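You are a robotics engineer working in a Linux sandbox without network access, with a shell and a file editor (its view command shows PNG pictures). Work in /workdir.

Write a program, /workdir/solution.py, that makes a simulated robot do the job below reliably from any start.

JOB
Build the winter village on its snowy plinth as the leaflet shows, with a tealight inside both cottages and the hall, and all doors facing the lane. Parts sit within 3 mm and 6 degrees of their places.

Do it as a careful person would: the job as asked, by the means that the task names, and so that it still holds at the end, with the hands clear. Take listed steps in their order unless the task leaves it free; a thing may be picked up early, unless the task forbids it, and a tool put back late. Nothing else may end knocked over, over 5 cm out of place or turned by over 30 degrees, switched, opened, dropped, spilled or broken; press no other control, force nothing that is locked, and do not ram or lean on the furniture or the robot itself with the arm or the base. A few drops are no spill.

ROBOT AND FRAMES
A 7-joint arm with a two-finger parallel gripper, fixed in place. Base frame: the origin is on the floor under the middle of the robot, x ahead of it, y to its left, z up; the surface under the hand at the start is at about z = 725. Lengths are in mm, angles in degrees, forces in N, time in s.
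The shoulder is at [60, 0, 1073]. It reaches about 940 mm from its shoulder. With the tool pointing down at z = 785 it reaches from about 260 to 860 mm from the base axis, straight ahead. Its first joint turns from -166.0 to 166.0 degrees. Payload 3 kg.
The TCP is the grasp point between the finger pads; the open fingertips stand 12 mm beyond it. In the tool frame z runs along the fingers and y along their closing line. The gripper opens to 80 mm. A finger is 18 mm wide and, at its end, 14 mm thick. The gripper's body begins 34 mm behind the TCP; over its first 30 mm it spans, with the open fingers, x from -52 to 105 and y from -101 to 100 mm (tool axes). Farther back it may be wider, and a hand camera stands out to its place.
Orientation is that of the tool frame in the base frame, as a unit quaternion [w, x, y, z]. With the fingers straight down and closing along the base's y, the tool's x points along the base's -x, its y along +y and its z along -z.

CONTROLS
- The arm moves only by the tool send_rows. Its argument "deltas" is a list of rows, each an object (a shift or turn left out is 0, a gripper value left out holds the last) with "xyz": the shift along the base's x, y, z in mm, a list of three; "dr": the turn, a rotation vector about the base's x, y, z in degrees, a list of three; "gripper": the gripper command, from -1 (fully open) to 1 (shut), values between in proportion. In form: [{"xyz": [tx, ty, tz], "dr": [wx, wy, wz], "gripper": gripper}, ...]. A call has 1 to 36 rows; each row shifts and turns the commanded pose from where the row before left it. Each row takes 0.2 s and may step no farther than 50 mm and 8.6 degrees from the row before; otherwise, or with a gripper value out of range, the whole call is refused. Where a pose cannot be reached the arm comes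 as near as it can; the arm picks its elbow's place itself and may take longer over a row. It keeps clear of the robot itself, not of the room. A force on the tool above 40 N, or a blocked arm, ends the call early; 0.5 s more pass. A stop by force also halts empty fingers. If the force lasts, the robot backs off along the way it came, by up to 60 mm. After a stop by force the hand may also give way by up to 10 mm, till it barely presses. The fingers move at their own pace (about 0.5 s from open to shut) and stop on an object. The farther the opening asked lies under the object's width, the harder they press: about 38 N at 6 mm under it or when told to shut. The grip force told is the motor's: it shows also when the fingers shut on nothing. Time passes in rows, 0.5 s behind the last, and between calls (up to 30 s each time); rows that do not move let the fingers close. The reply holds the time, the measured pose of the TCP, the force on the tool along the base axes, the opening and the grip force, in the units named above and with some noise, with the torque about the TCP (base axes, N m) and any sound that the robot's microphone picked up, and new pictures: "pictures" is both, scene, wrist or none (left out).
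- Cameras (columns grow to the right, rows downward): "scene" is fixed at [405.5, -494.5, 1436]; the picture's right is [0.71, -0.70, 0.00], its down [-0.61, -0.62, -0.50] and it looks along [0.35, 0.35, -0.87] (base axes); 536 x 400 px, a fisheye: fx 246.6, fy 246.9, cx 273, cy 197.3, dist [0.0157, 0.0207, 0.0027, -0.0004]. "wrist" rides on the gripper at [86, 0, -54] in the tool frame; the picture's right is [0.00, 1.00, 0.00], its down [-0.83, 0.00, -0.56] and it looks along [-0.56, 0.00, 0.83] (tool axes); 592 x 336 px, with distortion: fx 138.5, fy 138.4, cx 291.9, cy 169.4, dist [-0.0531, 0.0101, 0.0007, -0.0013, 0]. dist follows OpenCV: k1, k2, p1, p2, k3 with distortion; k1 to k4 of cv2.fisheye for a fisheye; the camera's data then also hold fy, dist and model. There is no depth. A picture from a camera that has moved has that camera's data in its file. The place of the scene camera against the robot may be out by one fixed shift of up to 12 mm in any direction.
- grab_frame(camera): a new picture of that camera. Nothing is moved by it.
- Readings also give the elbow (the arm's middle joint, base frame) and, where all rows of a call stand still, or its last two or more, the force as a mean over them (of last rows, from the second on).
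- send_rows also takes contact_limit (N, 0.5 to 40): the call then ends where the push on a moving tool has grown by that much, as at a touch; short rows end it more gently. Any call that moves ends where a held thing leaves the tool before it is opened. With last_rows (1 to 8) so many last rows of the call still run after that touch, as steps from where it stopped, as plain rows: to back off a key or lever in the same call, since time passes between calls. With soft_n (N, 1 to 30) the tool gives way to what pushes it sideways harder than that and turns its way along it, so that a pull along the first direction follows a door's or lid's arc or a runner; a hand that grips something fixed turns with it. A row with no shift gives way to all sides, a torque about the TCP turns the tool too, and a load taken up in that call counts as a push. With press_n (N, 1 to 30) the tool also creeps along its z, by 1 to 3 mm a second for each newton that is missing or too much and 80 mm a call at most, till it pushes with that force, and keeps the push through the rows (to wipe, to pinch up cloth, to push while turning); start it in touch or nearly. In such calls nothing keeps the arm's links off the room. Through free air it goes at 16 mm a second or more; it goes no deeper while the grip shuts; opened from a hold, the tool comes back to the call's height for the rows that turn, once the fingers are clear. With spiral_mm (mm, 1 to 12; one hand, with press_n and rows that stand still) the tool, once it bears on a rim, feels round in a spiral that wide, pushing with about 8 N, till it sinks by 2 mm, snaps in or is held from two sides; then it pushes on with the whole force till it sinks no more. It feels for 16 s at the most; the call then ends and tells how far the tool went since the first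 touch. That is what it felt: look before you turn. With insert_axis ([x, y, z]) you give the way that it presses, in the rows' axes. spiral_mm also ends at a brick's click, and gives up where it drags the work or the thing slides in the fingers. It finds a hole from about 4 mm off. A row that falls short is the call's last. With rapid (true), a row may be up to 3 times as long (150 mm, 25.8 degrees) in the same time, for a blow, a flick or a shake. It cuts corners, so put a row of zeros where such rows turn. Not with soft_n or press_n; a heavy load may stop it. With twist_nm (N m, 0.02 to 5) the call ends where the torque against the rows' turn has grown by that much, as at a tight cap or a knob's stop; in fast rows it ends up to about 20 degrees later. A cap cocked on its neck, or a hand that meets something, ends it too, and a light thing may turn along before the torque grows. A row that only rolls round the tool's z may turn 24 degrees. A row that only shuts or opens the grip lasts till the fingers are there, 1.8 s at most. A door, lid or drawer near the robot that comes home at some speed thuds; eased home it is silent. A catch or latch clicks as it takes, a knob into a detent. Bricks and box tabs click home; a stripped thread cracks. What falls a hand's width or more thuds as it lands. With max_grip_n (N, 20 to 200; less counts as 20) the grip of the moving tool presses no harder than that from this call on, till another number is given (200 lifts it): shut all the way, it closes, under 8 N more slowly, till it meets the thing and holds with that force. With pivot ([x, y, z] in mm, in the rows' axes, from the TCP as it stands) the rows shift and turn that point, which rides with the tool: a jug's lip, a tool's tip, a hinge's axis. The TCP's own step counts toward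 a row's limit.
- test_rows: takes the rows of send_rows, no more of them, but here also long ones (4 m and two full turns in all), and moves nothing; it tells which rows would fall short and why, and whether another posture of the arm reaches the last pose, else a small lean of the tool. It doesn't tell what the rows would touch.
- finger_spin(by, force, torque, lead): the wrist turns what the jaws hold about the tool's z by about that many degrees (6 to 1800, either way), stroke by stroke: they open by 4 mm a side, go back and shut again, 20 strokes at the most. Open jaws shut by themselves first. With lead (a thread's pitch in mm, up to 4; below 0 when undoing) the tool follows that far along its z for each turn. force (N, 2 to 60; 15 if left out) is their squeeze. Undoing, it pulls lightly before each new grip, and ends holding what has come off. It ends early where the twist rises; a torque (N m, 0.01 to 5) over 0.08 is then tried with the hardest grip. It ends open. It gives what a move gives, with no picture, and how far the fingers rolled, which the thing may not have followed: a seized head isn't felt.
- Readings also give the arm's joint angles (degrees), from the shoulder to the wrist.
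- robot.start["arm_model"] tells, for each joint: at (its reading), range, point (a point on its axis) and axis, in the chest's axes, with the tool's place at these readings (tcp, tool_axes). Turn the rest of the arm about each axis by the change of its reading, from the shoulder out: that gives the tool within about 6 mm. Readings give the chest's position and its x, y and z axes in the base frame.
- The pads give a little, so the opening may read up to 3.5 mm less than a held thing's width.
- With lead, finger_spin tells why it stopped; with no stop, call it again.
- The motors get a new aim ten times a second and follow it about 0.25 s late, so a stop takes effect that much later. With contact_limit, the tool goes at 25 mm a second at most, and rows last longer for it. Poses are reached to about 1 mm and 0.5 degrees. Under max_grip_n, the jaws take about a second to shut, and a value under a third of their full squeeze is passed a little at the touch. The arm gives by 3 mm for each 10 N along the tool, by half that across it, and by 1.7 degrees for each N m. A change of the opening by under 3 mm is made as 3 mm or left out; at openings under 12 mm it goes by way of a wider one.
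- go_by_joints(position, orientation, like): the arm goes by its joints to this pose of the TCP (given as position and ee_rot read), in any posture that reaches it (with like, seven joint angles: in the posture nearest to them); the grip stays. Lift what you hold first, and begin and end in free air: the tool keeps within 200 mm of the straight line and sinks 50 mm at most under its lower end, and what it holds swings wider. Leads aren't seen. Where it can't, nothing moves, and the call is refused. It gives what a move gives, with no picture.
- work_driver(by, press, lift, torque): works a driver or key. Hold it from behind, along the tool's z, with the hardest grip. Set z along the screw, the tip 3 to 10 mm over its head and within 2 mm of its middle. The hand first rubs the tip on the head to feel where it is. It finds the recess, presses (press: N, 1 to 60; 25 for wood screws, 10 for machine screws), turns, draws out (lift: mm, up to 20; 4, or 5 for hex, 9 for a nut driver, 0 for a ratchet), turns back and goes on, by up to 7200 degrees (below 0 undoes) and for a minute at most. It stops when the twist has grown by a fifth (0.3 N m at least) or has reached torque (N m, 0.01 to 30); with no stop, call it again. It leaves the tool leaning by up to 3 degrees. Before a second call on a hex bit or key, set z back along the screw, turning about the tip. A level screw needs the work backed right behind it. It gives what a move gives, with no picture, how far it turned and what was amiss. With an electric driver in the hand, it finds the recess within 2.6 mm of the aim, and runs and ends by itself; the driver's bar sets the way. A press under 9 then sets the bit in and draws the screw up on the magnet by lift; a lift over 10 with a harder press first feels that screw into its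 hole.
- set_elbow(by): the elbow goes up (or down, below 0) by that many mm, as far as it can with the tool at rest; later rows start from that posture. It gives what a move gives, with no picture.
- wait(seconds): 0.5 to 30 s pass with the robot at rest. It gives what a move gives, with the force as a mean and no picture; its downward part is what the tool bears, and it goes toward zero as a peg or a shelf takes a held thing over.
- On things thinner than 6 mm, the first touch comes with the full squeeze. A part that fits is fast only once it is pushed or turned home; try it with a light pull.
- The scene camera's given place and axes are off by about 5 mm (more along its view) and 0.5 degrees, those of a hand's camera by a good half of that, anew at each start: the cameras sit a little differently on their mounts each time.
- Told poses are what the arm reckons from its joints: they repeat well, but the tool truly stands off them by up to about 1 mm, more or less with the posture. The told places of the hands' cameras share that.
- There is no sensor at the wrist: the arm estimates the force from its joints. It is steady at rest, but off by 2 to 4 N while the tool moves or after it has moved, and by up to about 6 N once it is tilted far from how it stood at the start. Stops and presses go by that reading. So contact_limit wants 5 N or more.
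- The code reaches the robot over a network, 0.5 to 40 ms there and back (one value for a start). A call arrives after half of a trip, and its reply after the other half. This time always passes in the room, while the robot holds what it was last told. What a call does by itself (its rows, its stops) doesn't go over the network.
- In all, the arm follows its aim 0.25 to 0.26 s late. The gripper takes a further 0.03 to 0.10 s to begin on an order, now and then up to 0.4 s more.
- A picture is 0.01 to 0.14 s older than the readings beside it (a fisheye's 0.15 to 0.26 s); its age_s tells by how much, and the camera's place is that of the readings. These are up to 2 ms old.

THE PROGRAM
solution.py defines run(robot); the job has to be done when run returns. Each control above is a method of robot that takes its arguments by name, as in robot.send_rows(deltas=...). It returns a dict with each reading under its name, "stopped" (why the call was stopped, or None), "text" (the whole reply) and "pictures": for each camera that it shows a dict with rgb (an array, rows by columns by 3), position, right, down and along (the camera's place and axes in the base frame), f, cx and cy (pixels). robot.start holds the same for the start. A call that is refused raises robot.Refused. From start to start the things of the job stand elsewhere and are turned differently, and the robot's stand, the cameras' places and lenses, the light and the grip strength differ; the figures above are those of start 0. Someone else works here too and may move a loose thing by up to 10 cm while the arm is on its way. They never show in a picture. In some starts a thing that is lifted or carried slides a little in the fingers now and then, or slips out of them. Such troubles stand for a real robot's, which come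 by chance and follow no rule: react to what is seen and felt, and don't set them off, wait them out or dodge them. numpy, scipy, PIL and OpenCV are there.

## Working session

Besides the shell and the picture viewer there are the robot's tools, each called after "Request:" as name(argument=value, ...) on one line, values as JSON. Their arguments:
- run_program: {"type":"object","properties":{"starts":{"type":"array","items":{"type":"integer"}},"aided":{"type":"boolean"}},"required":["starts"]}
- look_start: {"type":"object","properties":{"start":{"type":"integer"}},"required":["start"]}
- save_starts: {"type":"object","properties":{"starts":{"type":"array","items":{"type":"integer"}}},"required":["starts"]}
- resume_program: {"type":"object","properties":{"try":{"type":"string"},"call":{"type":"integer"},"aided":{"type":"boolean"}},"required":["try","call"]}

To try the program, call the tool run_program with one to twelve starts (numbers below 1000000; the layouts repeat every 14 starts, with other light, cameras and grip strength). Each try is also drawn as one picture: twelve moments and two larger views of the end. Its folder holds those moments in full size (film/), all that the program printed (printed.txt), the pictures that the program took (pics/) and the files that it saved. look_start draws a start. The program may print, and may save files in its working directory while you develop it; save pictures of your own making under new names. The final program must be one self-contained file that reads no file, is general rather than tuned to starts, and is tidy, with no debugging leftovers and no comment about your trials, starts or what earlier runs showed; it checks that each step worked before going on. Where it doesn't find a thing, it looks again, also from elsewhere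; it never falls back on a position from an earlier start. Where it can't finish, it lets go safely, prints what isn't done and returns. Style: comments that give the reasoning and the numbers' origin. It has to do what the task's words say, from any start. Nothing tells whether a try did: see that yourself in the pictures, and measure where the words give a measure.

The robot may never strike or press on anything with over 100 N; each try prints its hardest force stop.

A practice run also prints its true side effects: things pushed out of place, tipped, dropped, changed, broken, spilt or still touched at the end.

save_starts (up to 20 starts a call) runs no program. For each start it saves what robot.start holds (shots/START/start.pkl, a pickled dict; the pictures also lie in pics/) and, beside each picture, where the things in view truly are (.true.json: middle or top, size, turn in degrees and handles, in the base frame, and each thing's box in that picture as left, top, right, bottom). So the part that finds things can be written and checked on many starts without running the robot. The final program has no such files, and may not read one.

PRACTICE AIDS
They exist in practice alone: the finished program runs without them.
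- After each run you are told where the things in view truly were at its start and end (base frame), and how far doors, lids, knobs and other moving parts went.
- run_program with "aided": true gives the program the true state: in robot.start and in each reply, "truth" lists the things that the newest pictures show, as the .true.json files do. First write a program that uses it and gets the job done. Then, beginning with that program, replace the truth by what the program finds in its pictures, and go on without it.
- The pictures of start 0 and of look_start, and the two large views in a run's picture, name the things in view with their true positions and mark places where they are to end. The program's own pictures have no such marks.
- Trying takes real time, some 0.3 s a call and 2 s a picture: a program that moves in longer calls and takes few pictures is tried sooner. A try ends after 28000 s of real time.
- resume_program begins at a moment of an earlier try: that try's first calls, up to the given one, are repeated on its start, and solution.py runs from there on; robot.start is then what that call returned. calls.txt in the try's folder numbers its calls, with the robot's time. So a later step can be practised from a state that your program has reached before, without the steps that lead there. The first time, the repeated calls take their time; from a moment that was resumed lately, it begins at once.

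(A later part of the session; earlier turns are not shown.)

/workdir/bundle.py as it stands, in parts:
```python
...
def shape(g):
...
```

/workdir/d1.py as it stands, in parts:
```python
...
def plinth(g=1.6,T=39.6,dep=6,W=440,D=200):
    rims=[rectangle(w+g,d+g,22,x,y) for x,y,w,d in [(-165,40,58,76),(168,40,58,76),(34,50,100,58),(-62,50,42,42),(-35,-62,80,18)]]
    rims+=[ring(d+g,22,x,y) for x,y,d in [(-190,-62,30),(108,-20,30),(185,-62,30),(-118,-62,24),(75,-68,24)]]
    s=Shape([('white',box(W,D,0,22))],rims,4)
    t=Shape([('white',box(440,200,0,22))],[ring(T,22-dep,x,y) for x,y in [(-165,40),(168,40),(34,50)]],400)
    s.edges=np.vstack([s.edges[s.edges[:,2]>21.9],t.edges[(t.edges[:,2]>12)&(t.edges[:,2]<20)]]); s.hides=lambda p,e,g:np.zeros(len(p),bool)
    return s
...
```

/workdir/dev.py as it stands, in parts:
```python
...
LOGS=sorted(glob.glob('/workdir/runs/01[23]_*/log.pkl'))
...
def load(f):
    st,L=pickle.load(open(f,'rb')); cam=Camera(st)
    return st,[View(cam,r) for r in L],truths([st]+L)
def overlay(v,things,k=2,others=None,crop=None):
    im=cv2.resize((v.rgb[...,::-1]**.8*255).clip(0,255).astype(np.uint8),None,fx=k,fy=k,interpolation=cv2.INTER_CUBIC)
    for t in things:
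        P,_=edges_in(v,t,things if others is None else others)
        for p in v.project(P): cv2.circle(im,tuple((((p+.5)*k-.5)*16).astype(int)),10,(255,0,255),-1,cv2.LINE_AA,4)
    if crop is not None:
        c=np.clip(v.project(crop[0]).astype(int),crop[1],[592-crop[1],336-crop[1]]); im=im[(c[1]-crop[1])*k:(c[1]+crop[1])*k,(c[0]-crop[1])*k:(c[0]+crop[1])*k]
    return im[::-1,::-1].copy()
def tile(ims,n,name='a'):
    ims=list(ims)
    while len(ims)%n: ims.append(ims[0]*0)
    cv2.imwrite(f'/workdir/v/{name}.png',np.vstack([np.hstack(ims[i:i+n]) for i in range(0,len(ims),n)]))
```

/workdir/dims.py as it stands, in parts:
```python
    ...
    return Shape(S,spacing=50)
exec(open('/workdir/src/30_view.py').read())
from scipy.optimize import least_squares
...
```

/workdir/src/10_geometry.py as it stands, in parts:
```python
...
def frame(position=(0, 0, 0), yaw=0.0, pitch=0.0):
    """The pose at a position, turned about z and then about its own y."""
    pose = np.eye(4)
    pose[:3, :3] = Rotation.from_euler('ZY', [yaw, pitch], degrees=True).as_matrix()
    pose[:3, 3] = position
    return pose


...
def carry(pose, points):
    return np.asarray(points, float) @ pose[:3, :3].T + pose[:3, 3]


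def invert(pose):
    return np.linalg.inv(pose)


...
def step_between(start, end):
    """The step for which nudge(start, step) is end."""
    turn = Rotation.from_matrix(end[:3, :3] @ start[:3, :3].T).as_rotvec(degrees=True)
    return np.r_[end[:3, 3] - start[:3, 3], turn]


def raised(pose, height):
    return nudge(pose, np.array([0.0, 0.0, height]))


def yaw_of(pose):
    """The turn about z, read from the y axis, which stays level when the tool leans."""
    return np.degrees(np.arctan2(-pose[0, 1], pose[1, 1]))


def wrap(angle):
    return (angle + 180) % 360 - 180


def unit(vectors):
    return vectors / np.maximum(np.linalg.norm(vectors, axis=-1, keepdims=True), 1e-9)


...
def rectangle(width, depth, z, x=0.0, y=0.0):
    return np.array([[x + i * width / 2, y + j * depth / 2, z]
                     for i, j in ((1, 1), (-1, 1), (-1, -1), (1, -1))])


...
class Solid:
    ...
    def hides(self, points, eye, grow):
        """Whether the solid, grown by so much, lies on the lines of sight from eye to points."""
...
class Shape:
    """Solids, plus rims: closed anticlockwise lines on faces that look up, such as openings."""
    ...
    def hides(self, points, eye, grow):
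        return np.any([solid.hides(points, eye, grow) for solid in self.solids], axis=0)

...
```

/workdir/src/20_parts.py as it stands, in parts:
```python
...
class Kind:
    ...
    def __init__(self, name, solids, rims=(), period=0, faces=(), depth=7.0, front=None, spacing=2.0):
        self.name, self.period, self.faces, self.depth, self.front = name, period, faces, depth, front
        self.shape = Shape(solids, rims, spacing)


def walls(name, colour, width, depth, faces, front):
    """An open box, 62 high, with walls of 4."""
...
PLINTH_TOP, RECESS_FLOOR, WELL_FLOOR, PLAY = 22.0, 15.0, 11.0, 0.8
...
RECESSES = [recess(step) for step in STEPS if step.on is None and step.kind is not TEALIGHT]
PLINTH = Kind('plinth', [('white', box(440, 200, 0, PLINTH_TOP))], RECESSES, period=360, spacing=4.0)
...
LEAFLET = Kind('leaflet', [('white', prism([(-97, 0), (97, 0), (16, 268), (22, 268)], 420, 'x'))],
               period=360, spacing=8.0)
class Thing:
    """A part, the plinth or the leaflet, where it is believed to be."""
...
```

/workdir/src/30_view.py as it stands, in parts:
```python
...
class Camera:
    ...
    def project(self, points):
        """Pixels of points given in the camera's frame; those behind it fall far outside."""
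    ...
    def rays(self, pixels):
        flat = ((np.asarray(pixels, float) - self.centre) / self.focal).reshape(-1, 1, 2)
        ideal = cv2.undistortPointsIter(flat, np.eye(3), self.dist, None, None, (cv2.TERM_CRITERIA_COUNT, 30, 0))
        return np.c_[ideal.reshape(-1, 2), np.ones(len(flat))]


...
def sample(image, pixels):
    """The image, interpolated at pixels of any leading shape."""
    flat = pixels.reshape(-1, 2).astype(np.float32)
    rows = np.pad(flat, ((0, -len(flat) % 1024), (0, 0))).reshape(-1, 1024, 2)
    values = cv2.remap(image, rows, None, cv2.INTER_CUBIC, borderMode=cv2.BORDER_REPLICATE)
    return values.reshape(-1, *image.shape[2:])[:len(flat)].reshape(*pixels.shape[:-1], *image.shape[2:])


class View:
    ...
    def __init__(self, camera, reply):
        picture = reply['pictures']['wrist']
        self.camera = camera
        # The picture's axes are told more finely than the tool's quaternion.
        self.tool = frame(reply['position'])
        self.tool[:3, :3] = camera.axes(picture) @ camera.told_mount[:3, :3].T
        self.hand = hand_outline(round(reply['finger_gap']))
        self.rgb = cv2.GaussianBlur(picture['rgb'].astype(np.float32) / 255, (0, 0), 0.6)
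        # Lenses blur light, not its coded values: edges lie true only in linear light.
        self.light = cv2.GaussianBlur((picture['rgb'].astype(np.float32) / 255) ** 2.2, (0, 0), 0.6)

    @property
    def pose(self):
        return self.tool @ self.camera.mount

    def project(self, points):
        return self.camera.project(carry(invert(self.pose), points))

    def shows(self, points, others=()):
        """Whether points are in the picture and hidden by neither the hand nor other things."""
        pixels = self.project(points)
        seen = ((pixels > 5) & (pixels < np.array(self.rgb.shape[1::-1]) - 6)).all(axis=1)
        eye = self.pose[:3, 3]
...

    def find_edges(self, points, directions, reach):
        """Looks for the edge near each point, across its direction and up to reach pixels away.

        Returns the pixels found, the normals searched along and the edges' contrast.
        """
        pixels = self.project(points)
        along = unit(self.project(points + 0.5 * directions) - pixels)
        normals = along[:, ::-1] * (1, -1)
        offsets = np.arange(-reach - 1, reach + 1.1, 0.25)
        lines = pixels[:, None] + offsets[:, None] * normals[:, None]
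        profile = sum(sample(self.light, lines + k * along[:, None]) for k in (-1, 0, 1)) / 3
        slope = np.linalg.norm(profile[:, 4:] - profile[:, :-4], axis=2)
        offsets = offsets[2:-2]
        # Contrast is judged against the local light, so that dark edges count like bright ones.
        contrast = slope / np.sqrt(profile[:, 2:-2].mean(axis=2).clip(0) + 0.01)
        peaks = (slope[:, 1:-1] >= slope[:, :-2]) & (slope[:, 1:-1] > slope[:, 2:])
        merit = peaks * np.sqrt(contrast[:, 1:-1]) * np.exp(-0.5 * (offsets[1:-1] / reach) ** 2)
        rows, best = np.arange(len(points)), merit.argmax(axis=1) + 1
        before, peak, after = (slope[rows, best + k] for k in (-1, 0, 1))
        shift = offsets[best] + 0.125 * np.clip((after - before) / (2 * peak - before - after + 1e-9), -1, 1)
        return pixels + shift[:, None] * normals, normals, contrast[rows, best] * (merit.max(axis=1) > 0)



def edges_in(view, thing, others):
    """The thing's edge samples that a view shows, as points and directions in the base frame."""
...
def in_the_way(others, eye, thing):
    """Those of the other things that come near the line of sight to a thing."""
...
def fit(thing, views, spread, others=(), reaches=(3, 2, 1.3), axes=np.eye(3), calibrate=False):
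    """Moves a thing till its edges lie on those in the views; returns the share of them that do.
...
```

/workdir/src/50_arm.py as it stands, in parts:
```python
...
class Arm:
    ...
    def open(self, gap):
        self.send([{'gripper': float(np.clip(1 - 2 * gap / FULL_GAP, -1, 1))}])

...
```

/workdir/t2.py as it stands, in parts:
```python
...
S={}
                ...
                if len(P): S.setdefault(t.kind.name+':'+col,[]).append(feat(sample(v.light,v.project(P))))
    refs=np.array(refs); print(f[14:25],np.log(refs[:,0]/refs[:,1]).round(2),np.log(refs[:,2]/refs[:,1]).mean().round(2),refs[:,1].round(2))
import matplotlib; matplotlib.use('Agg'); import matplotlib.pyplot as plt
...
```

View /workdir/v/a.png

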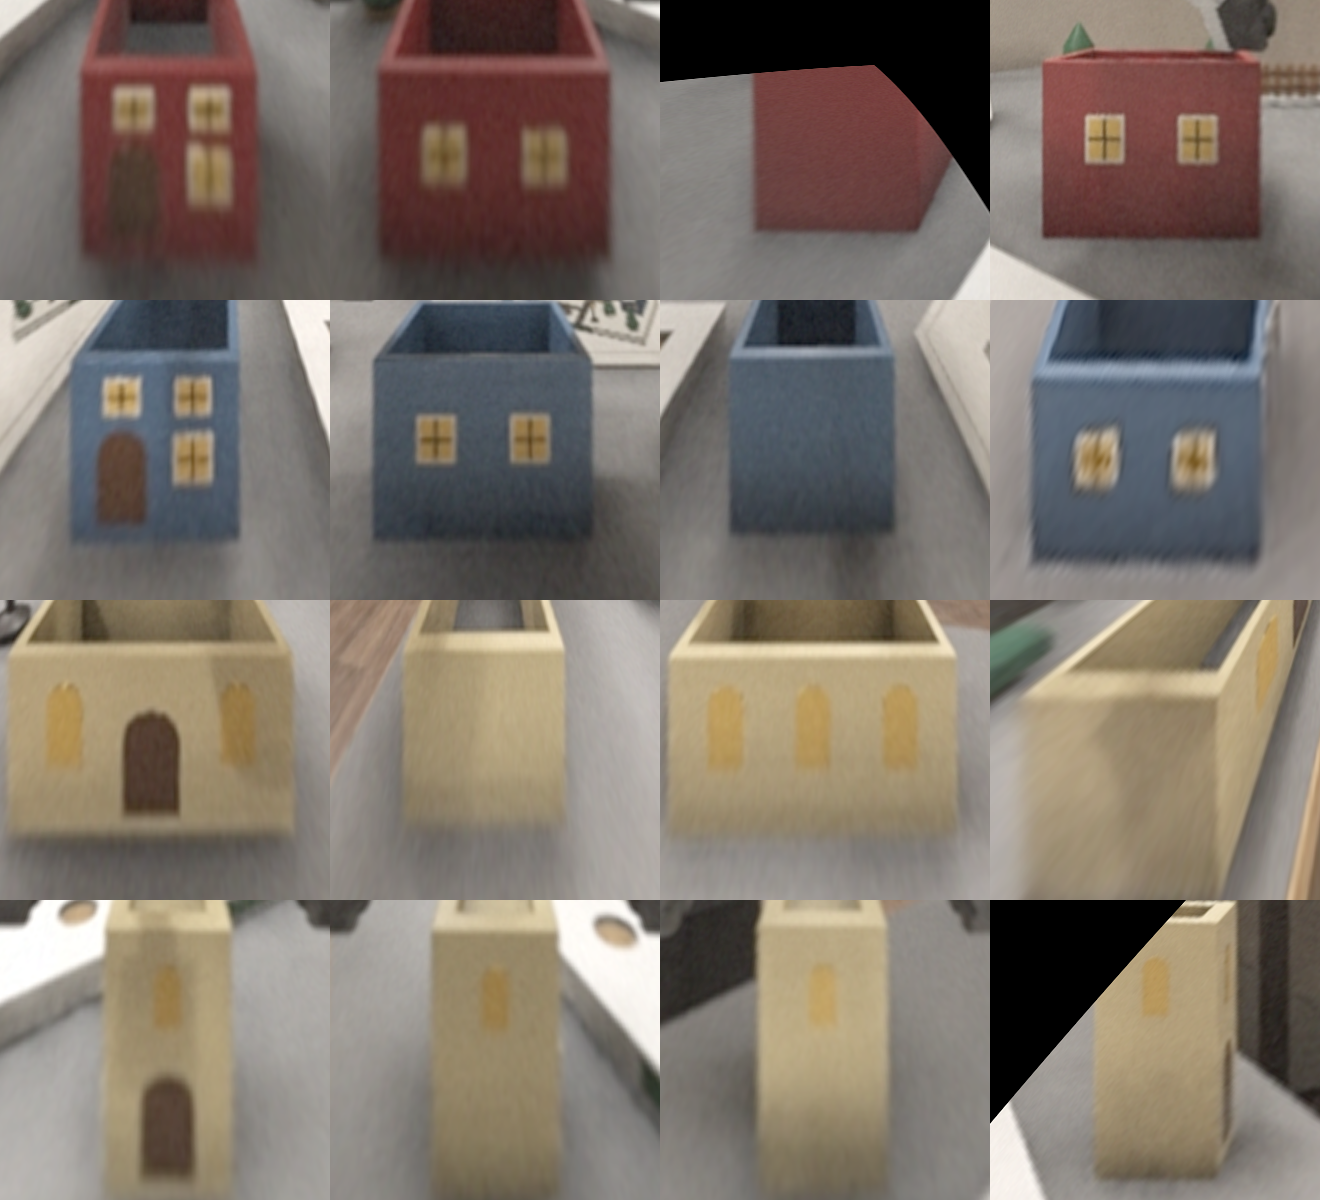

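```bash
cd /workdir; python - <<'E'
s=open('t2.py').read()
s=s[:s.index("    refs=np.array(refs)")]+'''
im=np.full((600,1300,3),255,np.uint8)
C={'mat':(128,128,128),'white':(255,150,255),'amber':(0,165,255),'cream':(100,220,220),'red':(0,0,255),'blue':(255,0,0),'green':(0,160,0),'teal':(200,200,0),'brown':(20,70,140),'black':(0,0,0)}
for k,v in S.items():
    v=np.vstack(v); print(f'{k:20s}',len(v),np.percentile(v,[10,50,90],axis=0).T.round(2).tolist())
    for p in v[rng.choice(len(v),500)]:
        c=C[k.split(':')[-1]]
        cv2.circle(im,(int(250+p[0]*140),int(250-p[1]*140)),1,c,-1); cv2.circle(im,(int(950+(p[0]-p[1])*110),int(230-p[2]*120)),1,c,-1)
cv2.imwrite('v/a.png',im); pickle.dump(S,open('col.pkl','wb'))
'''
open('t2.py','w').write(s)
E
python t2.py
```

```text
mat                  58090 [[-0.05, -0.01, 0.21], [-0.29, 0.0, 0.04], [-1.26, 0.02, 0.44]]
hall:cream           14040 [[0.01, 0.18, 0.29], [-0.8, -0.56, -0.09], [-1.47, -0.42, 0.57]]
long roof:white      10253 [[-0.05, -0.02, 0.01], [-0.04, -0.0, 0.03], [0.61, 1.05, 1.31]]
long roof:brown      500 [[0.08, 0.35, 0.95], [-0.31, -0.12, -0.01], [-1.68, -0.86, 0.38]]
blue cottage:blue    11064 [[-0.54, -0.34, -0.03], [0.05, 0.39, 0.57], [-2.45, -1.49, -0.37]]
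tower:cream          5385 [[0.05, 0.17, 0.25], [-0.71, -0.53, -0.26], [-0.77, -0.06, 0.86]]
belfry:brown         3201 [[0.22, 0.48, 0.67], [-0.57, -0.37, -0.15], [-2.14, -1.07, -0.25]]
spire:teal           3044 [[-1.04, -0.91, -0.44], [-0.37, -0.33, -0.16], [-1.34, -0.86, -0.48]]
spire:amber          85 [[-0.31, -0.14, 0.02], [-0.53, -0.34, -0.17], [-0.5, -0.16, 0.26]]
plinth:white         2719 [[-0.06, -0.01, 0.31], [-0.52, -0.02, 0.03], [0.07, 1.16, 1.45]]
tealight:white       6321 [[-0.04, 0.01, 0.06], [-0.15, -0.07, -0.02], [-0.7, 1.08, 1.43]]
tealight:amber       492 [[0.08, 0.17, 0.32], [-0.72, -0.37, -0.2], [0.25, 0.66, 1.06]]
fence:white          57 [[-0.03, -0.01, 0.02], [-0.05, -0.02, 0.01], [-0.43, 0.48, 0.8]]
fence:brown          31 [[0.14, 0.31, 0.45], [-0.45, -0.23, -0.11], [-1.49, -0.69, -0.19]]
red cottage:red      8696 [[0.44, 1.24, 1.75], [-0.29, -0.01, 0.04], [-2.82, -1.83, -0.76]]
short roof:white     12528 [[-0.06, -0.02, 0.04], [-0.08, -0.02, 0.02], [0.46, 1.11, 1.41]]
short roof:brown     713 [[0.08, 0.32, 0.92], [-0.32, -0.12, -0.04], [-1.51, -0.5, 0.55]]
fir:brown            472 [[0.02, 0.11, 0.28], [-0.37, -0.18, -0.08], [-1.94, -1.2, -0.61]]
fir:green            6672 [[-0.77, -0.53, -0.14], [-0.61, -0.48, -0.2], [-2.25, -1.56, -0.91]]
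lamp:black           347 [[-0.0, 0.08, 0.19], [-0.18, -0.07, 0.0], [-2.38, -1.5, -0.6]]
lamp:amber           40 [[0.16, 0.27, 0.41], [-1.34, -0.56, -0.29], [-0.74, -0.07, 0.4]]
leaflet:white        93 [[-0.03, -0.0, 0.03], [-0.15, -0.06, -0.01], [0.12, 0.8, 1.17]]
```

View /workdir/v/a.png

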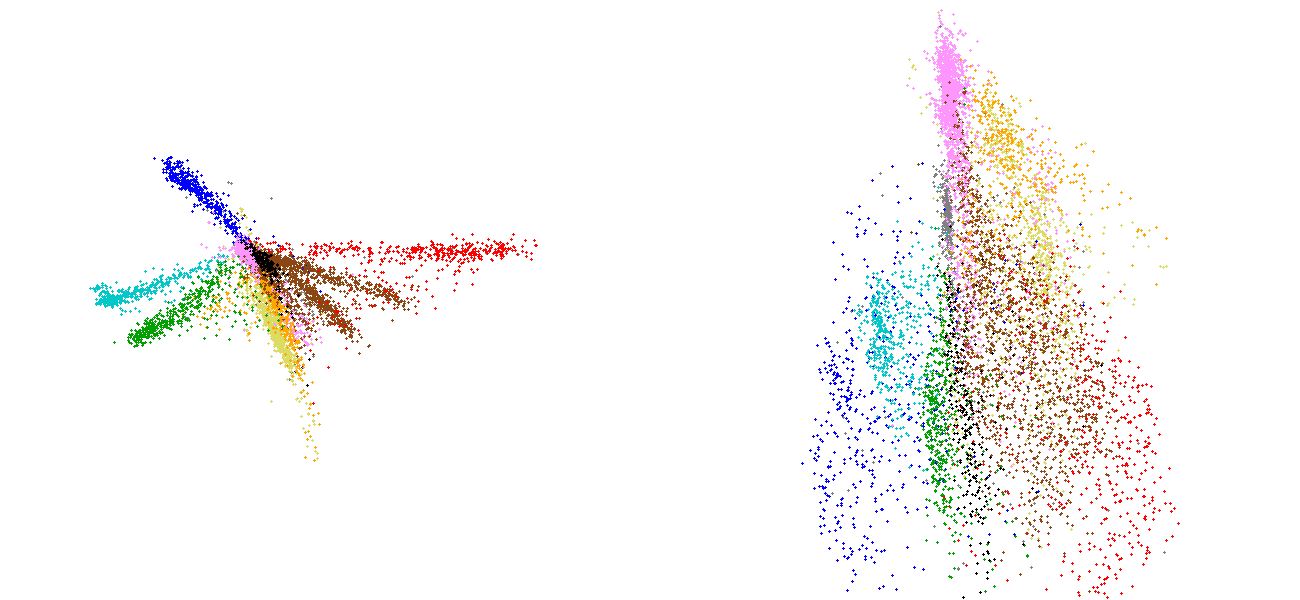

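```bash
cd /workdir; cat > src/40_find.py <<'E'


# ------------------------------------------------------------------------------ finding things

# Hue and its spread in the plane of log(red / green) and log(blue / green), measured against grey.
HUES = {'red': (0, 12), 'brown': (-33, 20), 'cream': (-72, 14), 'amber': (-70, 20),
        'green': (-137, 13), 'teal': (-161, 10), 'blue': (132, 25)}
SNOW_TO_MAT = 3.2       # how much brighter the plinth is than the grey mat
SHARP_RANGE = 600.0     # from farther away a small part covers too few pixels to tell


def ramp(values, start, end):
    return np.clip((values - start) / (end - start), 0, 1)


def grid(pose, width, depth, cell):
    """Rows of points that cover a rectangle round the pose's origin."""
    x, y = np.meshgrid(np.arange(-width / 2, width / 2 + 1, cell), np.arange(-depth / 2, depth / 2 + 1, cell))
    return carry(pose, np.stack([x, y, 0 * x], -1))


def mosaic(views, images, points, others=()):
    """The mean of the views' images at a grid of points; near views count more."""
    flat = points.reshape(-1, 3)
    total, weight = np.zeros(len(flat)), np.full(len(flat), 0.02)
    for view, image in zip(views, images):
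        trust = ramp(np.linalg.norm(flat - view.pose[:3, 3], axis=1), SHARP_RANGE + 150, 200) ** 2
        seen = trust > 0
        seen[seen] = view.shows(flat[seen], others)
        if seen.any():
            total[seen] += trust[seen] * sample(image, view.project(flat[seen]))
            weight[seen] += trust[seen]
    return (total / weight).reshape(points.shape[:2]).astype(np.float32)


def find_plinth(views, around, height):
    """Matches the plinth's plan, white with dark recesses, against the views laid flat."""
    cell, side = 5.0, 113
    points = grid(frame([*around[:2], height + PLINTH_TOP]), 1500, 1700, cell)
    blues = [np.log(view.light[..., 2] + 0.02) for view in views]
    flat = mosaic(views, [blue - cv2.blur(blue, (61, 61)) for blue in blues], points)
    best = (-np.inf, None)
    for yaw in range(0, 360, 3):
        plan = np.zeros((side, side), np.float32)
        outlines = [(rectangle(490, 250, 0), -1), (rectangle(440, 200, 0), 1)] + [(rim, -1) for rim in RECESSES]
        for outline, shade in outlines:
            corners = carry(frame(yaw=yaw), outline)[:, :2] / cell + side // 2
            cv2.fillConvexPoly(plan, (corners * 16).round().astype(np.int32), shade, shift=4)
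        match = cv2.filter2D(flat, -1, plan - np.abs(plan) * plan.sum() / np.abs(plan).sum(),
                             borderType=cv2.BORDER_CONSTANT)
        if match.max() > best[0]:
            best = (match.max(), frame([*points.reshape(-1, 3)[match.argmax(), :2], height], yaw))
    return Thing(PLINTH, best[1])


class Table:
    """The grey mat with the kit on it. Its y points away from the robot, at the wall behind it."""

    def __init__(self, plinth, views, shoulder):
        self.plinth, self.leaflet = plinth, []
        away = np.sign(plinth.pose[:2, 1] @ (plinth.pose[:2, 3] - shoulder[:2]))
        self.pose, self.size = frame(plinth.pose[:3, 3], yaw_of(plinth.pose) + 90 - 90 * away), (900, 400)
        # The light's colour is the same in all pictures, and the snow shows it.
        snow = np.median(np.vstack([self.snow_in(view) for view in views]), axis=0)
        self.cast = snow / snow[1]

    def snow_in(self, view):
        points = raised(self.plinth.pose, PLINTH_TOP)
        points = grid(points, 420, 180, 15).reshape(-1, 3)
        return sample(view.light, view.project(points[view.shows(points)]))

    def colours(self, view):
        """For each colour, how well each pixel of the view has it (0 to 1)."""
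        if view.colours is None:
            light = view.light / self.cast
            light = np.log(light / self.exposure(view, light) + 0.02)
            red, blue, shade = light[..., 0] - light[..., 1], light[..., 2] - light[..., 1], light.mean(axis=2)
            strength, hue = np.hypot(red, blue), np.degrees(np.arctan2(blue, red))
            found = {name: ramp(strength, 0.12, 0.3) * np.exp(-0.25 * (wrap(hue - middle) / spread) ** 4)
                     for name, (middle, spread) in HUES.items()}
            found['amber'] *= ramp(shade, -1.2, -0.6)
            found['white'] = ramp(strength, 0.3, 0.18) * ramp(shade, 0.25, 0.6)
            found['black'] = ramp(strength, 0.4, 0.25) * ramp(shade, -0.5, -1.1)
            found['mat'] = ramp(strength, 0.18, 0.1) * ramp(np.abs(shade + 0.2), 0.9, 0.7)
            view.colours = {name: image.astype(np.float32) for name, image in found.items()}
        return view.colours

    def exposure(self, view, light):
        """How bright the mat is in this picture: each one is exposed anew."""
        points = grid(self.pose, *self.size, 20).reshape(-1, 3)
        points = points[np.linalg.norm(points - view.pose[:3, 3], axis=1) < SHARP_RANGE]
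        spots = sample(light, view.project(points[view.shows(points, [self.plinth, *self.leaflet])])).clip(1e-3)
        grey = spots[np.ptp(np.log(spots), axis=1) < 0.15]
        if len(grey) >= 20:
            return np.median(grey)
        snow = self.snow_in(view)
        return np.median(snow[:, 1]) / SNOW_TO_MAT if len(snow) >= 20 else np.median(light)

    def measure(self, views):
        """Finds the rectangle that holds the most mat and the least else."""
        cell = 10.0
        points = grid(self.pose, 1800, 1200, cell)
        mat = mosaic(views, [self.colours(view)['mat'] for view in views], points, self.leaflet)
        for thing in (self.plinth, *self.leaflet):
            mat[thing.shape.distance(carry(invert(thing.pose), points) + (0, 0, 1)) < 10] = 1
        best, middle = (-np.inf,), np.array(mat.shape[::-1]) // 2
        for turn in np.arange(-15, 15.1, 0.5):
            turned = cv2.warpAffine(mat, cv2.getRotationMatrix2D(middle.astype(float), turn, 1), mat.shape[::-1]) - 0.45
            spans = [slice(at - 10, at + 10) for at in middle]
            for axis in (0, 1) * 2:
                gains = turned[spans[1]].sum(axis=0) if axis == 0 else turned[:, spans[0]].sum(axis=1)
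                sums, at = np.r_[0, gains.cumsum()], middle[axis]
                spans[axis] = slice(sums[:at].argmin(), at + sums[at:].argmax())
            best = max(best, (turned[spans[1], spans[0]].sum(), turn, spans), key=lambda entry: entry[0])
        _, turn, spans = best
        centre = (np.array([span.start + span.stop - 1 for span in spans]) / 2 - middle) * cell
        self.pose = self.pose @ frame(yaw=turn) @ frame([*centre, 0])
        self.size = tuple((span.stop - span.start) * cell for span in spans)

    def inside(self, points):
        """How far points lie inside the mat's edges."""
        return (np.array(self.size) / 2 - np.abs(carry(invert(self.pose), points)[..., :2])).min(axis=-1)

    def likeness(self, thing, views, others=()):
        """How well the thing's colours fill its outline in the views and end there (up to 1).

        None if no view shows enough of it.
        """
        paints = sorted({solid.colour for solid in thing.shape.solids} - {None})
        sums, weights = np.zeros((2, len(paints))), np.zeros((2, len(paints)))
        for view in views:
            eye = view.pose[:3, 3]
            pixels = view.project(carry(thing.pose, thing.shape.corners))
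            low = np.maximum(pixels.min(axis=0) - 5, 0).astype(int)
            high = np.minimum(pixels.max(axis=0) + 6, view.free.shape[::-1]).astype(int)
            distance = np.linalg.norm(thing.middle - eye)
            if (high - low < 8).any() or distance > SHARP_RANGE + thing.shape.size or np.abs(pixels).max() > 1500:
                continue
            window = np.s_[low[1]:high[1], low[0]:high[0]]
            labels, free = np.zeros(high[::-1] - low[::-1], np.uint8), view.free[window].copy()
            for solid in thing.shape.solids:
                if solid.colour:
                    view.paint(labels, low, carry(thing.pose, solid.corners), paints.index(solid.colour) + 1)
            for other in in_the_way(others, eye, thing):
                # A nearer thing hides this one. A farther one only says nothing about its surround.
                cover = np.zeros_like(free)
                for solid in other.shape.solids:
                    view.paint(cover, low, carry(other.pose, solid.corners), 1)
                in_front = other.shape.hides(carry(invert(other.pose), thing.middle[None]),
                                             carry(invert(other.pose), eye), thing.shape.size / 2)[0]
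                free[(cover > 0) & ((in_front and other.kind is not PLINTH) | (labels == 0))] = 0
            free = free > 0
            if (free & (labels > 0)).sum() < 0.35 * max((labels > 0).sum(), 20):
                continue
            near, far = (cv2.dilate(labels, np.ones((k, k), np.uint8)) > 0 for k in (3, 7))
            for index, paint in enumerate(paints):
                image = self.colours(view)[paint][window]
                for side, region in enumerate((labels == index + 1, far & ~near)):
                    sums[side, index] += image[region & free].sum()
                    weights[side, index] += (region & free).sum()
        if not weights[0].any():
            return None
        # Small marks such as a chimney or a flame count for more than their area.
        fill, spill = sums / np.maximum(weights, 1)
        return np.average(fill - spill, weights=np.sqrt(weights[0]))

    def candidates(self, kind, views, others, around=None, within=np.inf):
        """The likeliest upright places of a kind of thing, each with its merit."""
        cell = 4.0 if kind is not LEAFLET else 16.0
        points = grid(self.pose, *self.size, cell) if around is None else grid(
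            frame([*around[:2], self.pose[2, 3]]), 2 * within, 2 * within, cell)
        # A point inside a thing has the thing's colour from wherever it is seen.
        votes = 0
        for colour, height in kind.core:
            votes += mosaic(views, [self.colours(view)[colour] for view in views], points + (0, 0, height), self.leaflet)
        votes = votes * (self.inside(points) > 0)
        for other in others:
            votes[other.shape.distance(carry(invert(other.pose), points) + (0, 0, 10)) < 0] = 0
        size = max(kind.shape.radius / cell / 2.5, 1)
        votes = cv2.GaussianBlur(votes, (0, 0), size) - 0.5 * cv2.GaussianBlur(votes, (0, 0), 3 * size)
        peaks = np.flatnonzero((votes == cv2.dilate(votes, np.ones((5, 5)))) & (votes > 0.3 * votes.max()))
        found = []
        for peak in peaks[np.argsort(-votes.flat[peaks])][:8]:
            place = points.reshape(-1, 3)[peak]
            near = sorted(views, key=lambda view: np.linalg.norm(view.pose[:3, 3] - place))[:8]
            yaws = np.arange(0, kind.period or 1, 12) if kind is not LEAFLET else yaw_of(self.pose) + np.arange(-24, 25, 4)
            tries = [Thing(kind, frame(place, yaw)) for yaw in yaws]
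            thing = max(tries, key=lambda one: self.likeness(one, near, others) or 0)
            spread = kind.shape.radius / 6 + 3
            edges = fit(thing, near, upright(kind, spread, 8), others, reaches=(4, 3, 2, 1.3, 1.3))
            found.append(((self.likeness(thing, near, others) or 0) * edges, thing))
        return sorted(found, key=lambda entry: -entry[0])


def upright(kind, shift, turn):
    """How far the pose of a thing that stands on a known level may be out."""
    return [shift, shift, 0.01, 0.01, 0.01, turn if kind.period else 0.01]
E
python - <<'E'
p='/workdir/src/30_view.py'; s=open(p).read()
s=s.replace('''** 2.2, (0, 0), 0.6)

''','''** 2.2, (0, 0), 0.6)
        self.colours = None

    @functools.cached_property
    def free(self):
        """1 where the picture looks past the hand."""
        rows, columns = self.light.shape[:2]
        pixels = np.stack(np.meshgrid(np.arange(1.5, columns, 4), np.arange(1.5, rows, 4)), -1)
        far = carry(self.camera.mount, 300 * self.camera.rays(pixels))
        hidden = self.hand.hides(far, self.camera.mount[:3, 3], 2).reshape(pixels.shape[:2])
        return cv2.resize((~hidden).astype(np.uint8), (columns, rows), interpolation=cv2.INTER_NEAREST)

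''',1)
s=s.replace('''    def find_edges(''','''    def paint(self, image, corner, points, value):
        """Fills the outline of points in a cutting of the picture that begins at corner."""
        outline = cv2.convexHull(((self.project(points) - corner).clip(-2000, 2000) * 16).round().astype(np.int32))
        cv2.fillConvexPoly(image, outline, value, shift=4)

    def find_edges(''',1)
s=s.replace("    flat = pixels.reshape(-1, 2).astype(np.float32)\n    rows = np.pad(flat, ((0, -len(flat) % 1024), (0, 0)))","    flat = pixels.reshape(-1, 2).astype(np.float32)\n    rows = np.pad(flat, ((0, 1024 - len(flat) % 1024), (0, 0)))")
open(p,'w').write(s)
p='/workdir/src/20_parts.py'; s=open(p).read()
s=s.replace('''        self.shape = Shape(solids, rims, spacing)
''','''        self.shape = Shape(solids, rims, spacing)
        # Colours on its axis, by height: what to seek it by.
        self.core = {(solid.colour, round(solid.corners[:, 2].mean())) for solid in self.shape.solids if solid.colour}
''')
open(p,'w').write(s)
E
cat > t3.py <<'E'
exec(open('dev.py').read())
ims=[]
for f in LOGS:
    st,V,T=load(f); V=V[:12]; t0=time.time(); tp=[t for t in T if t.kind is PLINTH][0]
    pl=find_plinth(V,np.array([450,100.]),725.); d0=step_between(tp.pose,pl.pose); t1=time.time()
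    sh=fit(pl,V,[8,8,1,.01,.01,3],reaches=(5,4,3,2,1.3,1.3),calibrate=True)
    tb=Table(pl,V,np.array([60,0,1073.]))
    t2=time.time()
    c=tb.candidates(LEAFLET,V,[pl],around=carry(tb.pose,[0,300,0]),within=300) if 0 else None
    tb.measure(V)
    print(f[14:25],d0[[0,1,5]],round(sh,2),step_between(tp.pose,pl.pose)[[0,1,2,5]],'table',round(yaw_of(tb.pose),1),tb.size,carry(invert(tb.pose),pl.pose[:3,3]),carry(invert(tb.pose),[60,0,725]),np.diff([t0,t1,t2,time.time()]))
    P=grid(tb.pose,1500,1000,4)[::-1]
    im=np.dstack([mosaic(V,[v.rgb[...,k] for v in V],P) for k in (2,1,0)]); im=(im*300).clip(0,255).astype(np.uint8)
    w,h=tb.size; cv2.rectangle(im,(int(187-w/8),int(125-h/8)),(int(187+w/8),int(125+h/8)),(0,255,0)); ims.append(im)
tile(ims,4)
E
python t3.py
```

```text
012_start14 [1. 2. 1.] 0.92 [ 0.23  1.11 -0.46 -0.  ] table -45.0 (np.float64(1190.0), np.float64(690.0)) [ -10. -140.    0.] [ -10.07 -655.01    0.16] [2.   1.25 1.63]
012_start15 [-3.  1. -0.] 0.92 [-0.03 -0.39  0.27  0.09] table -44.9 (np.float64(1190.0), np.float64(690.0)) [ -30. -120.    0.] [ -62.25 -651.4    -0.57] [2.08 0.69 1.69]
012_start16 [ 3. -2. -1.] 0.89 [ 0.14 -0.69 -0.58  0.2 ] table -89.8 (np.float64(1190.0), np.float64(690.0)) [ -10. -200.    0.] [-104.83 -531.82    0.28] [2.25 0.78 1.67]
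012_start17 [-1.  1.  0.] 0.92 [-0.28 -0.9  -0.02  0.31] table -90.2 (np.float64(1190.0), np.float64(690.0)) [  10. -200.    0.] [-150.83 -531.24   -0.28] [1.95 0.84 2.25]
012_start18 [-1.  0. -0.] 0.88 [-0.65  0.11 -0.36  0.01] table -90.0 (np.float64(1190.0), np.float64(700.0)) [   0. -135.    0.] [ -99.93 -585.34    0.06] [1.81 0.61 1.73]
012_start19 [ 2. -1. -0.] 0.89 [ 0.12 -0.39 -0.88 -0.05] table -45.1 (np.float64(1190.0), np.float64(690.0)) [   0. -130.    0.] [-107.35 -648.93    0.58] [1.76 0.58 1.63]
012_start20 [-1.  1.  0.] 0.88 [0.3  0.19 0.15 0.19] table -45.3 (np.float64(1190.0), np.float64(690.0)) [  10. -150.    0.] [ -52.45 -652.73   -0.45] [2.06 0.59 2.61]
012_start21 [ 1.  1. -1.] 0.89 [-0.38  0.48 -0.03 -0.47] table -44.5 (np.float64(1190.0), np.float64(690.0)) [  60. -120.    0.] [ -60.53 -601.93   -0.27] [2.12 0.69 1.67]
012_start22 [2. 0. 1.] 0.91 [0.08 0.84 0.15 0.17] table -44.8 (np.float64(1190.0), np.float64(690.0)) [  30. -160.    0.] [ -57.75 -600.92   -0.45] [1.8  0.62 1.71]
012_start23 [-1. -1. -1.] 0.92 [ 0.37  0.02 -0.16 -0.11] table -90.1 (np.float64(1200.0), np.float64(700.0)) [  15. -145.    0.] [   1.79 -536.4    -0.14] [1.94 0.66 1.84]
012_start24 [-2.  4.  1.] 0.89 [-0.39  1.13 -0.06  0.11] table -44.9 (np.float64(1200.0), np.float64(690.0)) [  -5. -110.    0.] [  43.92 -600.65   -0.24] [1.95 0.68 1.74]
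012_start25 [ 0. -1.  0.] 0.89 [ 0.79 -0.08 -0.7  -0.17] table -45.2 (np.float64(1190.0), np.float64(690.0)) [  60. -130.    0.] [  -5.73 -601.62    0.4 ] [1.9  0.69 1.65]
013_start26 [-2. -1. -0.] 0.91 [ 0.17  0.63 -0.05 -0.36] table -90.4 (np.float64(1190.0), np.float64(690.0)) [ -10. -130.    0.] [ 104.2  -536.46   -0.25] [1.88 0.59 1.65]
013_start27 [ 3. -1. -0.] 0.89 [ 0.66  0.69 -0.55  0.1 ] table -44.9 (np.float64(1200.0), np.float64(690.0)) [   5. -140.    0.] [-109.59 -602.51    0.25] [2.02 0.71 1.63]
```

View /workdir/v/a.png

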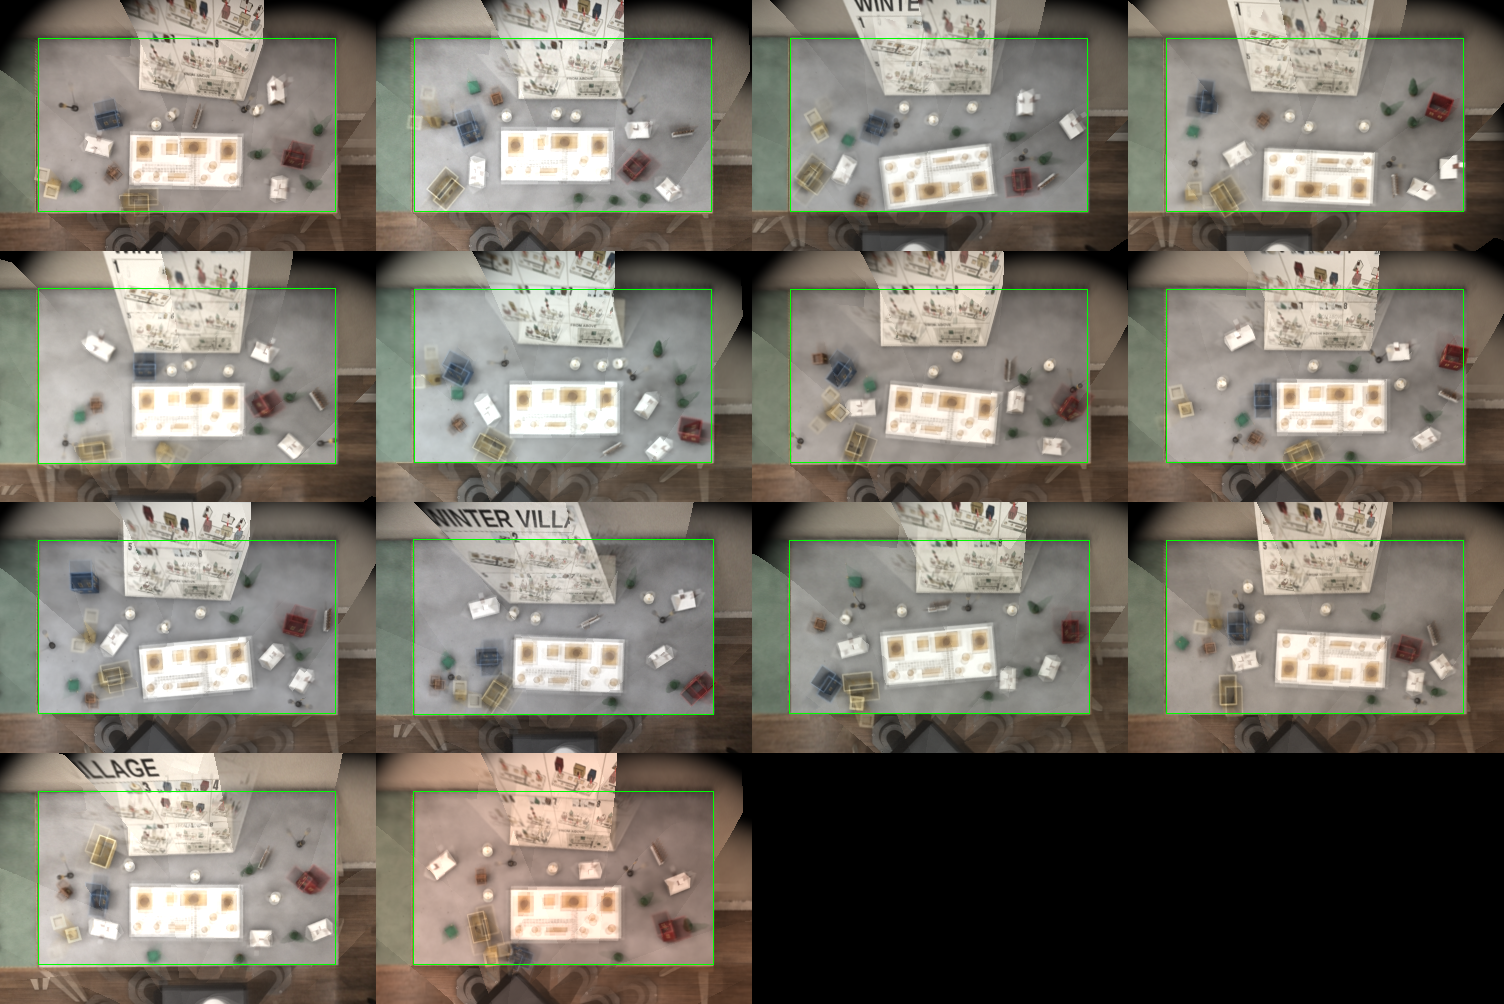

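```bash
cd /workdir; python - <<'E'
p='/workdir/src/40_find.py'; s=open(p).read()
a=s.index("def find_plinth"); b=s.index("class Table:")
s=s[:a]+'''def match_plan(flat, points, plan, yaws):
    """The place and yaw at which a plan of (outline, shade) pairs fits a mosaic best."""
    cell = np.linalg.norm(points[0, 1] - points[0, 0])
    turn = np.degrees(np.arctan2(*(points[0, 1] - points[0, 0])[1::-1]))
    half, best = int(290 / cell), (-np.inf,)
    for yaw in yaws:
        shades = np.zeros((2 * half + 1, 2 * half + 1), np.float32)
        for outline, shade in plan:
            corners = carry(frame(yaw=yaw - turn), outline)[:, :2] / cell + half
            cv2.fillConvexPoly(shades, (corners * 16).round().astype(np.int32), shade, shift=4)
        shades -= np.abs(shades) * shades.sum() / np.abs(shades).sum()
        match = cv2.filter2D(flat, -1, shades, borderType=cv2.BORDER_CONSTANT)
        if match.max() > best[0]:
            best = (match.max(), frame(points.reshape(-1, 3)[match.argmax()], yaw))
    return best[1]


def find_plinth(views, height):
    """Seeks a bright slab with dark recesses, which needs no knowledge of the light."""
    points = grid(frame([450, 100, height + PLINTH_TOP]), 1500, 1700, 5)
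    blues = [np.log(view.light[..., 2] + 0.02) for view in views]
    flat = mosaic(views, [blue - cv2.blur(blue, (61, 61)) for blue in blues], points)
    plan = [(rectangle(490, 250, 0), -1), (rectangle(440, 200, 0), 1)] + [(rim, -1) for rim in RECESSES]
    return raised(match_plan(flat, points, plan, range(0, 360, 3)), -PLINTH_TOP)


'''+s[b:]
s=s.replace('''    def inside(self, points):''','''    def find_leaflet(self, views):
        """Seeks the white card's lower edge behind the plinth; tells how well its outline fits."""
        points = grid(self.pose, *self.size, 5)
        white = mosaic(views, [self.colours(view)['white'] for view in views], points)
        white[self.plinth.shape.distance(carry(invert(self.plinth.pose), points) + (0, 0, 1)) < 20] = 0
        plan = [(rectangle(470, 80, 0, y=-87), -1), (rectangle(420, 50, 0, y=-72), 1)]
        leaflet = Thing(LEAFLET, match_plan(white, points, plan, yaw_of(self.pose) + np.arange(-30, 31)))
        self.leaflet = [leaflet]
        return fit(leaflet, views, upright(LEAFLET, 10, 2), reaches=(5, 3, 2))

    def inside(self, points):''')
s=s.replace("        cell = 4.0 if kind is not LEAFLET else 16.0\n","        cell = 4.0\n")
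s=s.replace("yaws = np.arange(0, kind.period or 1, 12) if kind is not LEAFLET else yaw_of(self.pose) + np.arange(-24, 25, 4)\n            tries = [Thing(kind, frame(place, yaw)) for yaw in yaws]","tries = [Thing(kind, frame(place, yaw)) for yaw in range(0, kind.period or 1, 12)]")
open(p,'w').write(s)
E
cat > t3.py <<'E'
exec(open('dev.py').read())
ims=[];ims2=[];ST={}
for f in LOGS:
    st,V,T=load(f); V=V[:12]; t0=time.time(); tp=[t for t in T if t.kind is PLINTH][0]
    pl=Thing(PLINTH,find_plinth(V,725.))
    sh=fit(pl,V,[8,8,1,.01,.01,3],reaches=(5,4,3,2,1.3,1.3),calibrate=True)
    tb=Table(pl,V,np.array([60,0,1073.]))
    tb.measure(V); sh=tb.find_leaflet(V); lf=tb.leaflet[0]
    print(f[14:25],round(sh,2),lf.pose[:3,3],round(yaw_of(lf.pose),1),carry(invert(tb.pose),lf.pose[:3,3]))
    ST[f]=(V[0].camera.mount,pl.pose,tb.pose,tb.size,lf.pose)
    ims.append(overlay(max(V,key=lambda v:len(edges_in(v,lf,[])[0])),[lf],1))
    up=unit(np.array([0,113,268.])); P=carry(lf.pose,np.array([0,-97,0])+np.arange(-210,210,1.)[None,:,None]*[1,0,0]+np.arange(280,0,-1.)[:,None,None]*up)
    def q(v):
        c=carry(lf.pose,[60,-30,170]); d=v.pose[:3,3]-c
        return v.shows(P[60:160:10,210::10].reshape(-1,3)).mean()**3*(d@(lf.pose[:3,:3]@[0,-.92,.39]))/np.linalg.norm(d)**2.5
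    v=max(V,key=q); ims2.append((sample(v.rgb,v.project(P))[...,::-1]*255).clip(0,255).astype(np.uint8))
tile(ims[:6],3,'b'); tile(ims2,4); pickle.dump(ST,open('state.pkl','wb'))
E
python t3.py
```

```text
012_start14 0.58 [702.34 594.86 724.84] -50.4 [ 23.48 219.83   0.  ]
012_start15 0.6 [728.02 543.49 725.57] -45.0 [ 27.22 205.13   0.  ]
012_start16 0.44 [813.36 -91.91 724.72] -89.6 [-10.33 221.22   0.  ]
012_start17 0.46 [ 817.8  -110.03  725.28] -92.9 [-43.25 226.91   0.  ]
012_start18 0.5 [838.71 -96.46 724.94] -90.2 [ -3.39 193.37   0.  ]
012_start19 0.63 [774.02 517.05 724.42] -47.4 [ 31.12 221.7    0.  ]
012_start20 0.62 [699.66 595.52 725.45] -45.2 [-25.9  220.82   0.  ]
012_start21 0.35 [558.79 642.49 725.27] -45.2 [-154.66  205.98    0.  ]
012_start22 0.49 [650.24 564.12 725.45] -46.9 [-36.84 215.28   0.  ]
012_start23 0.46 [791.42   4.68 725.14] -90.5 [ -4.32 195.01   0.  ]
012_start24 0.6 [702.37 544.14 725.24] -45.2 [114.98 238.21   0.  ]
012_start25 0.55 [658.15 584.59 724.6 ] -43.6 [  1.45 234.73   0.  ]
013_start26 0.48 [792.7  130.95 725.25] -88.0 [-31.37 195.39   0.  ]
013_start27 0.56 [716.06 507.71 724.75] -48.4 [ -3.32 220.22   0.  ]
```

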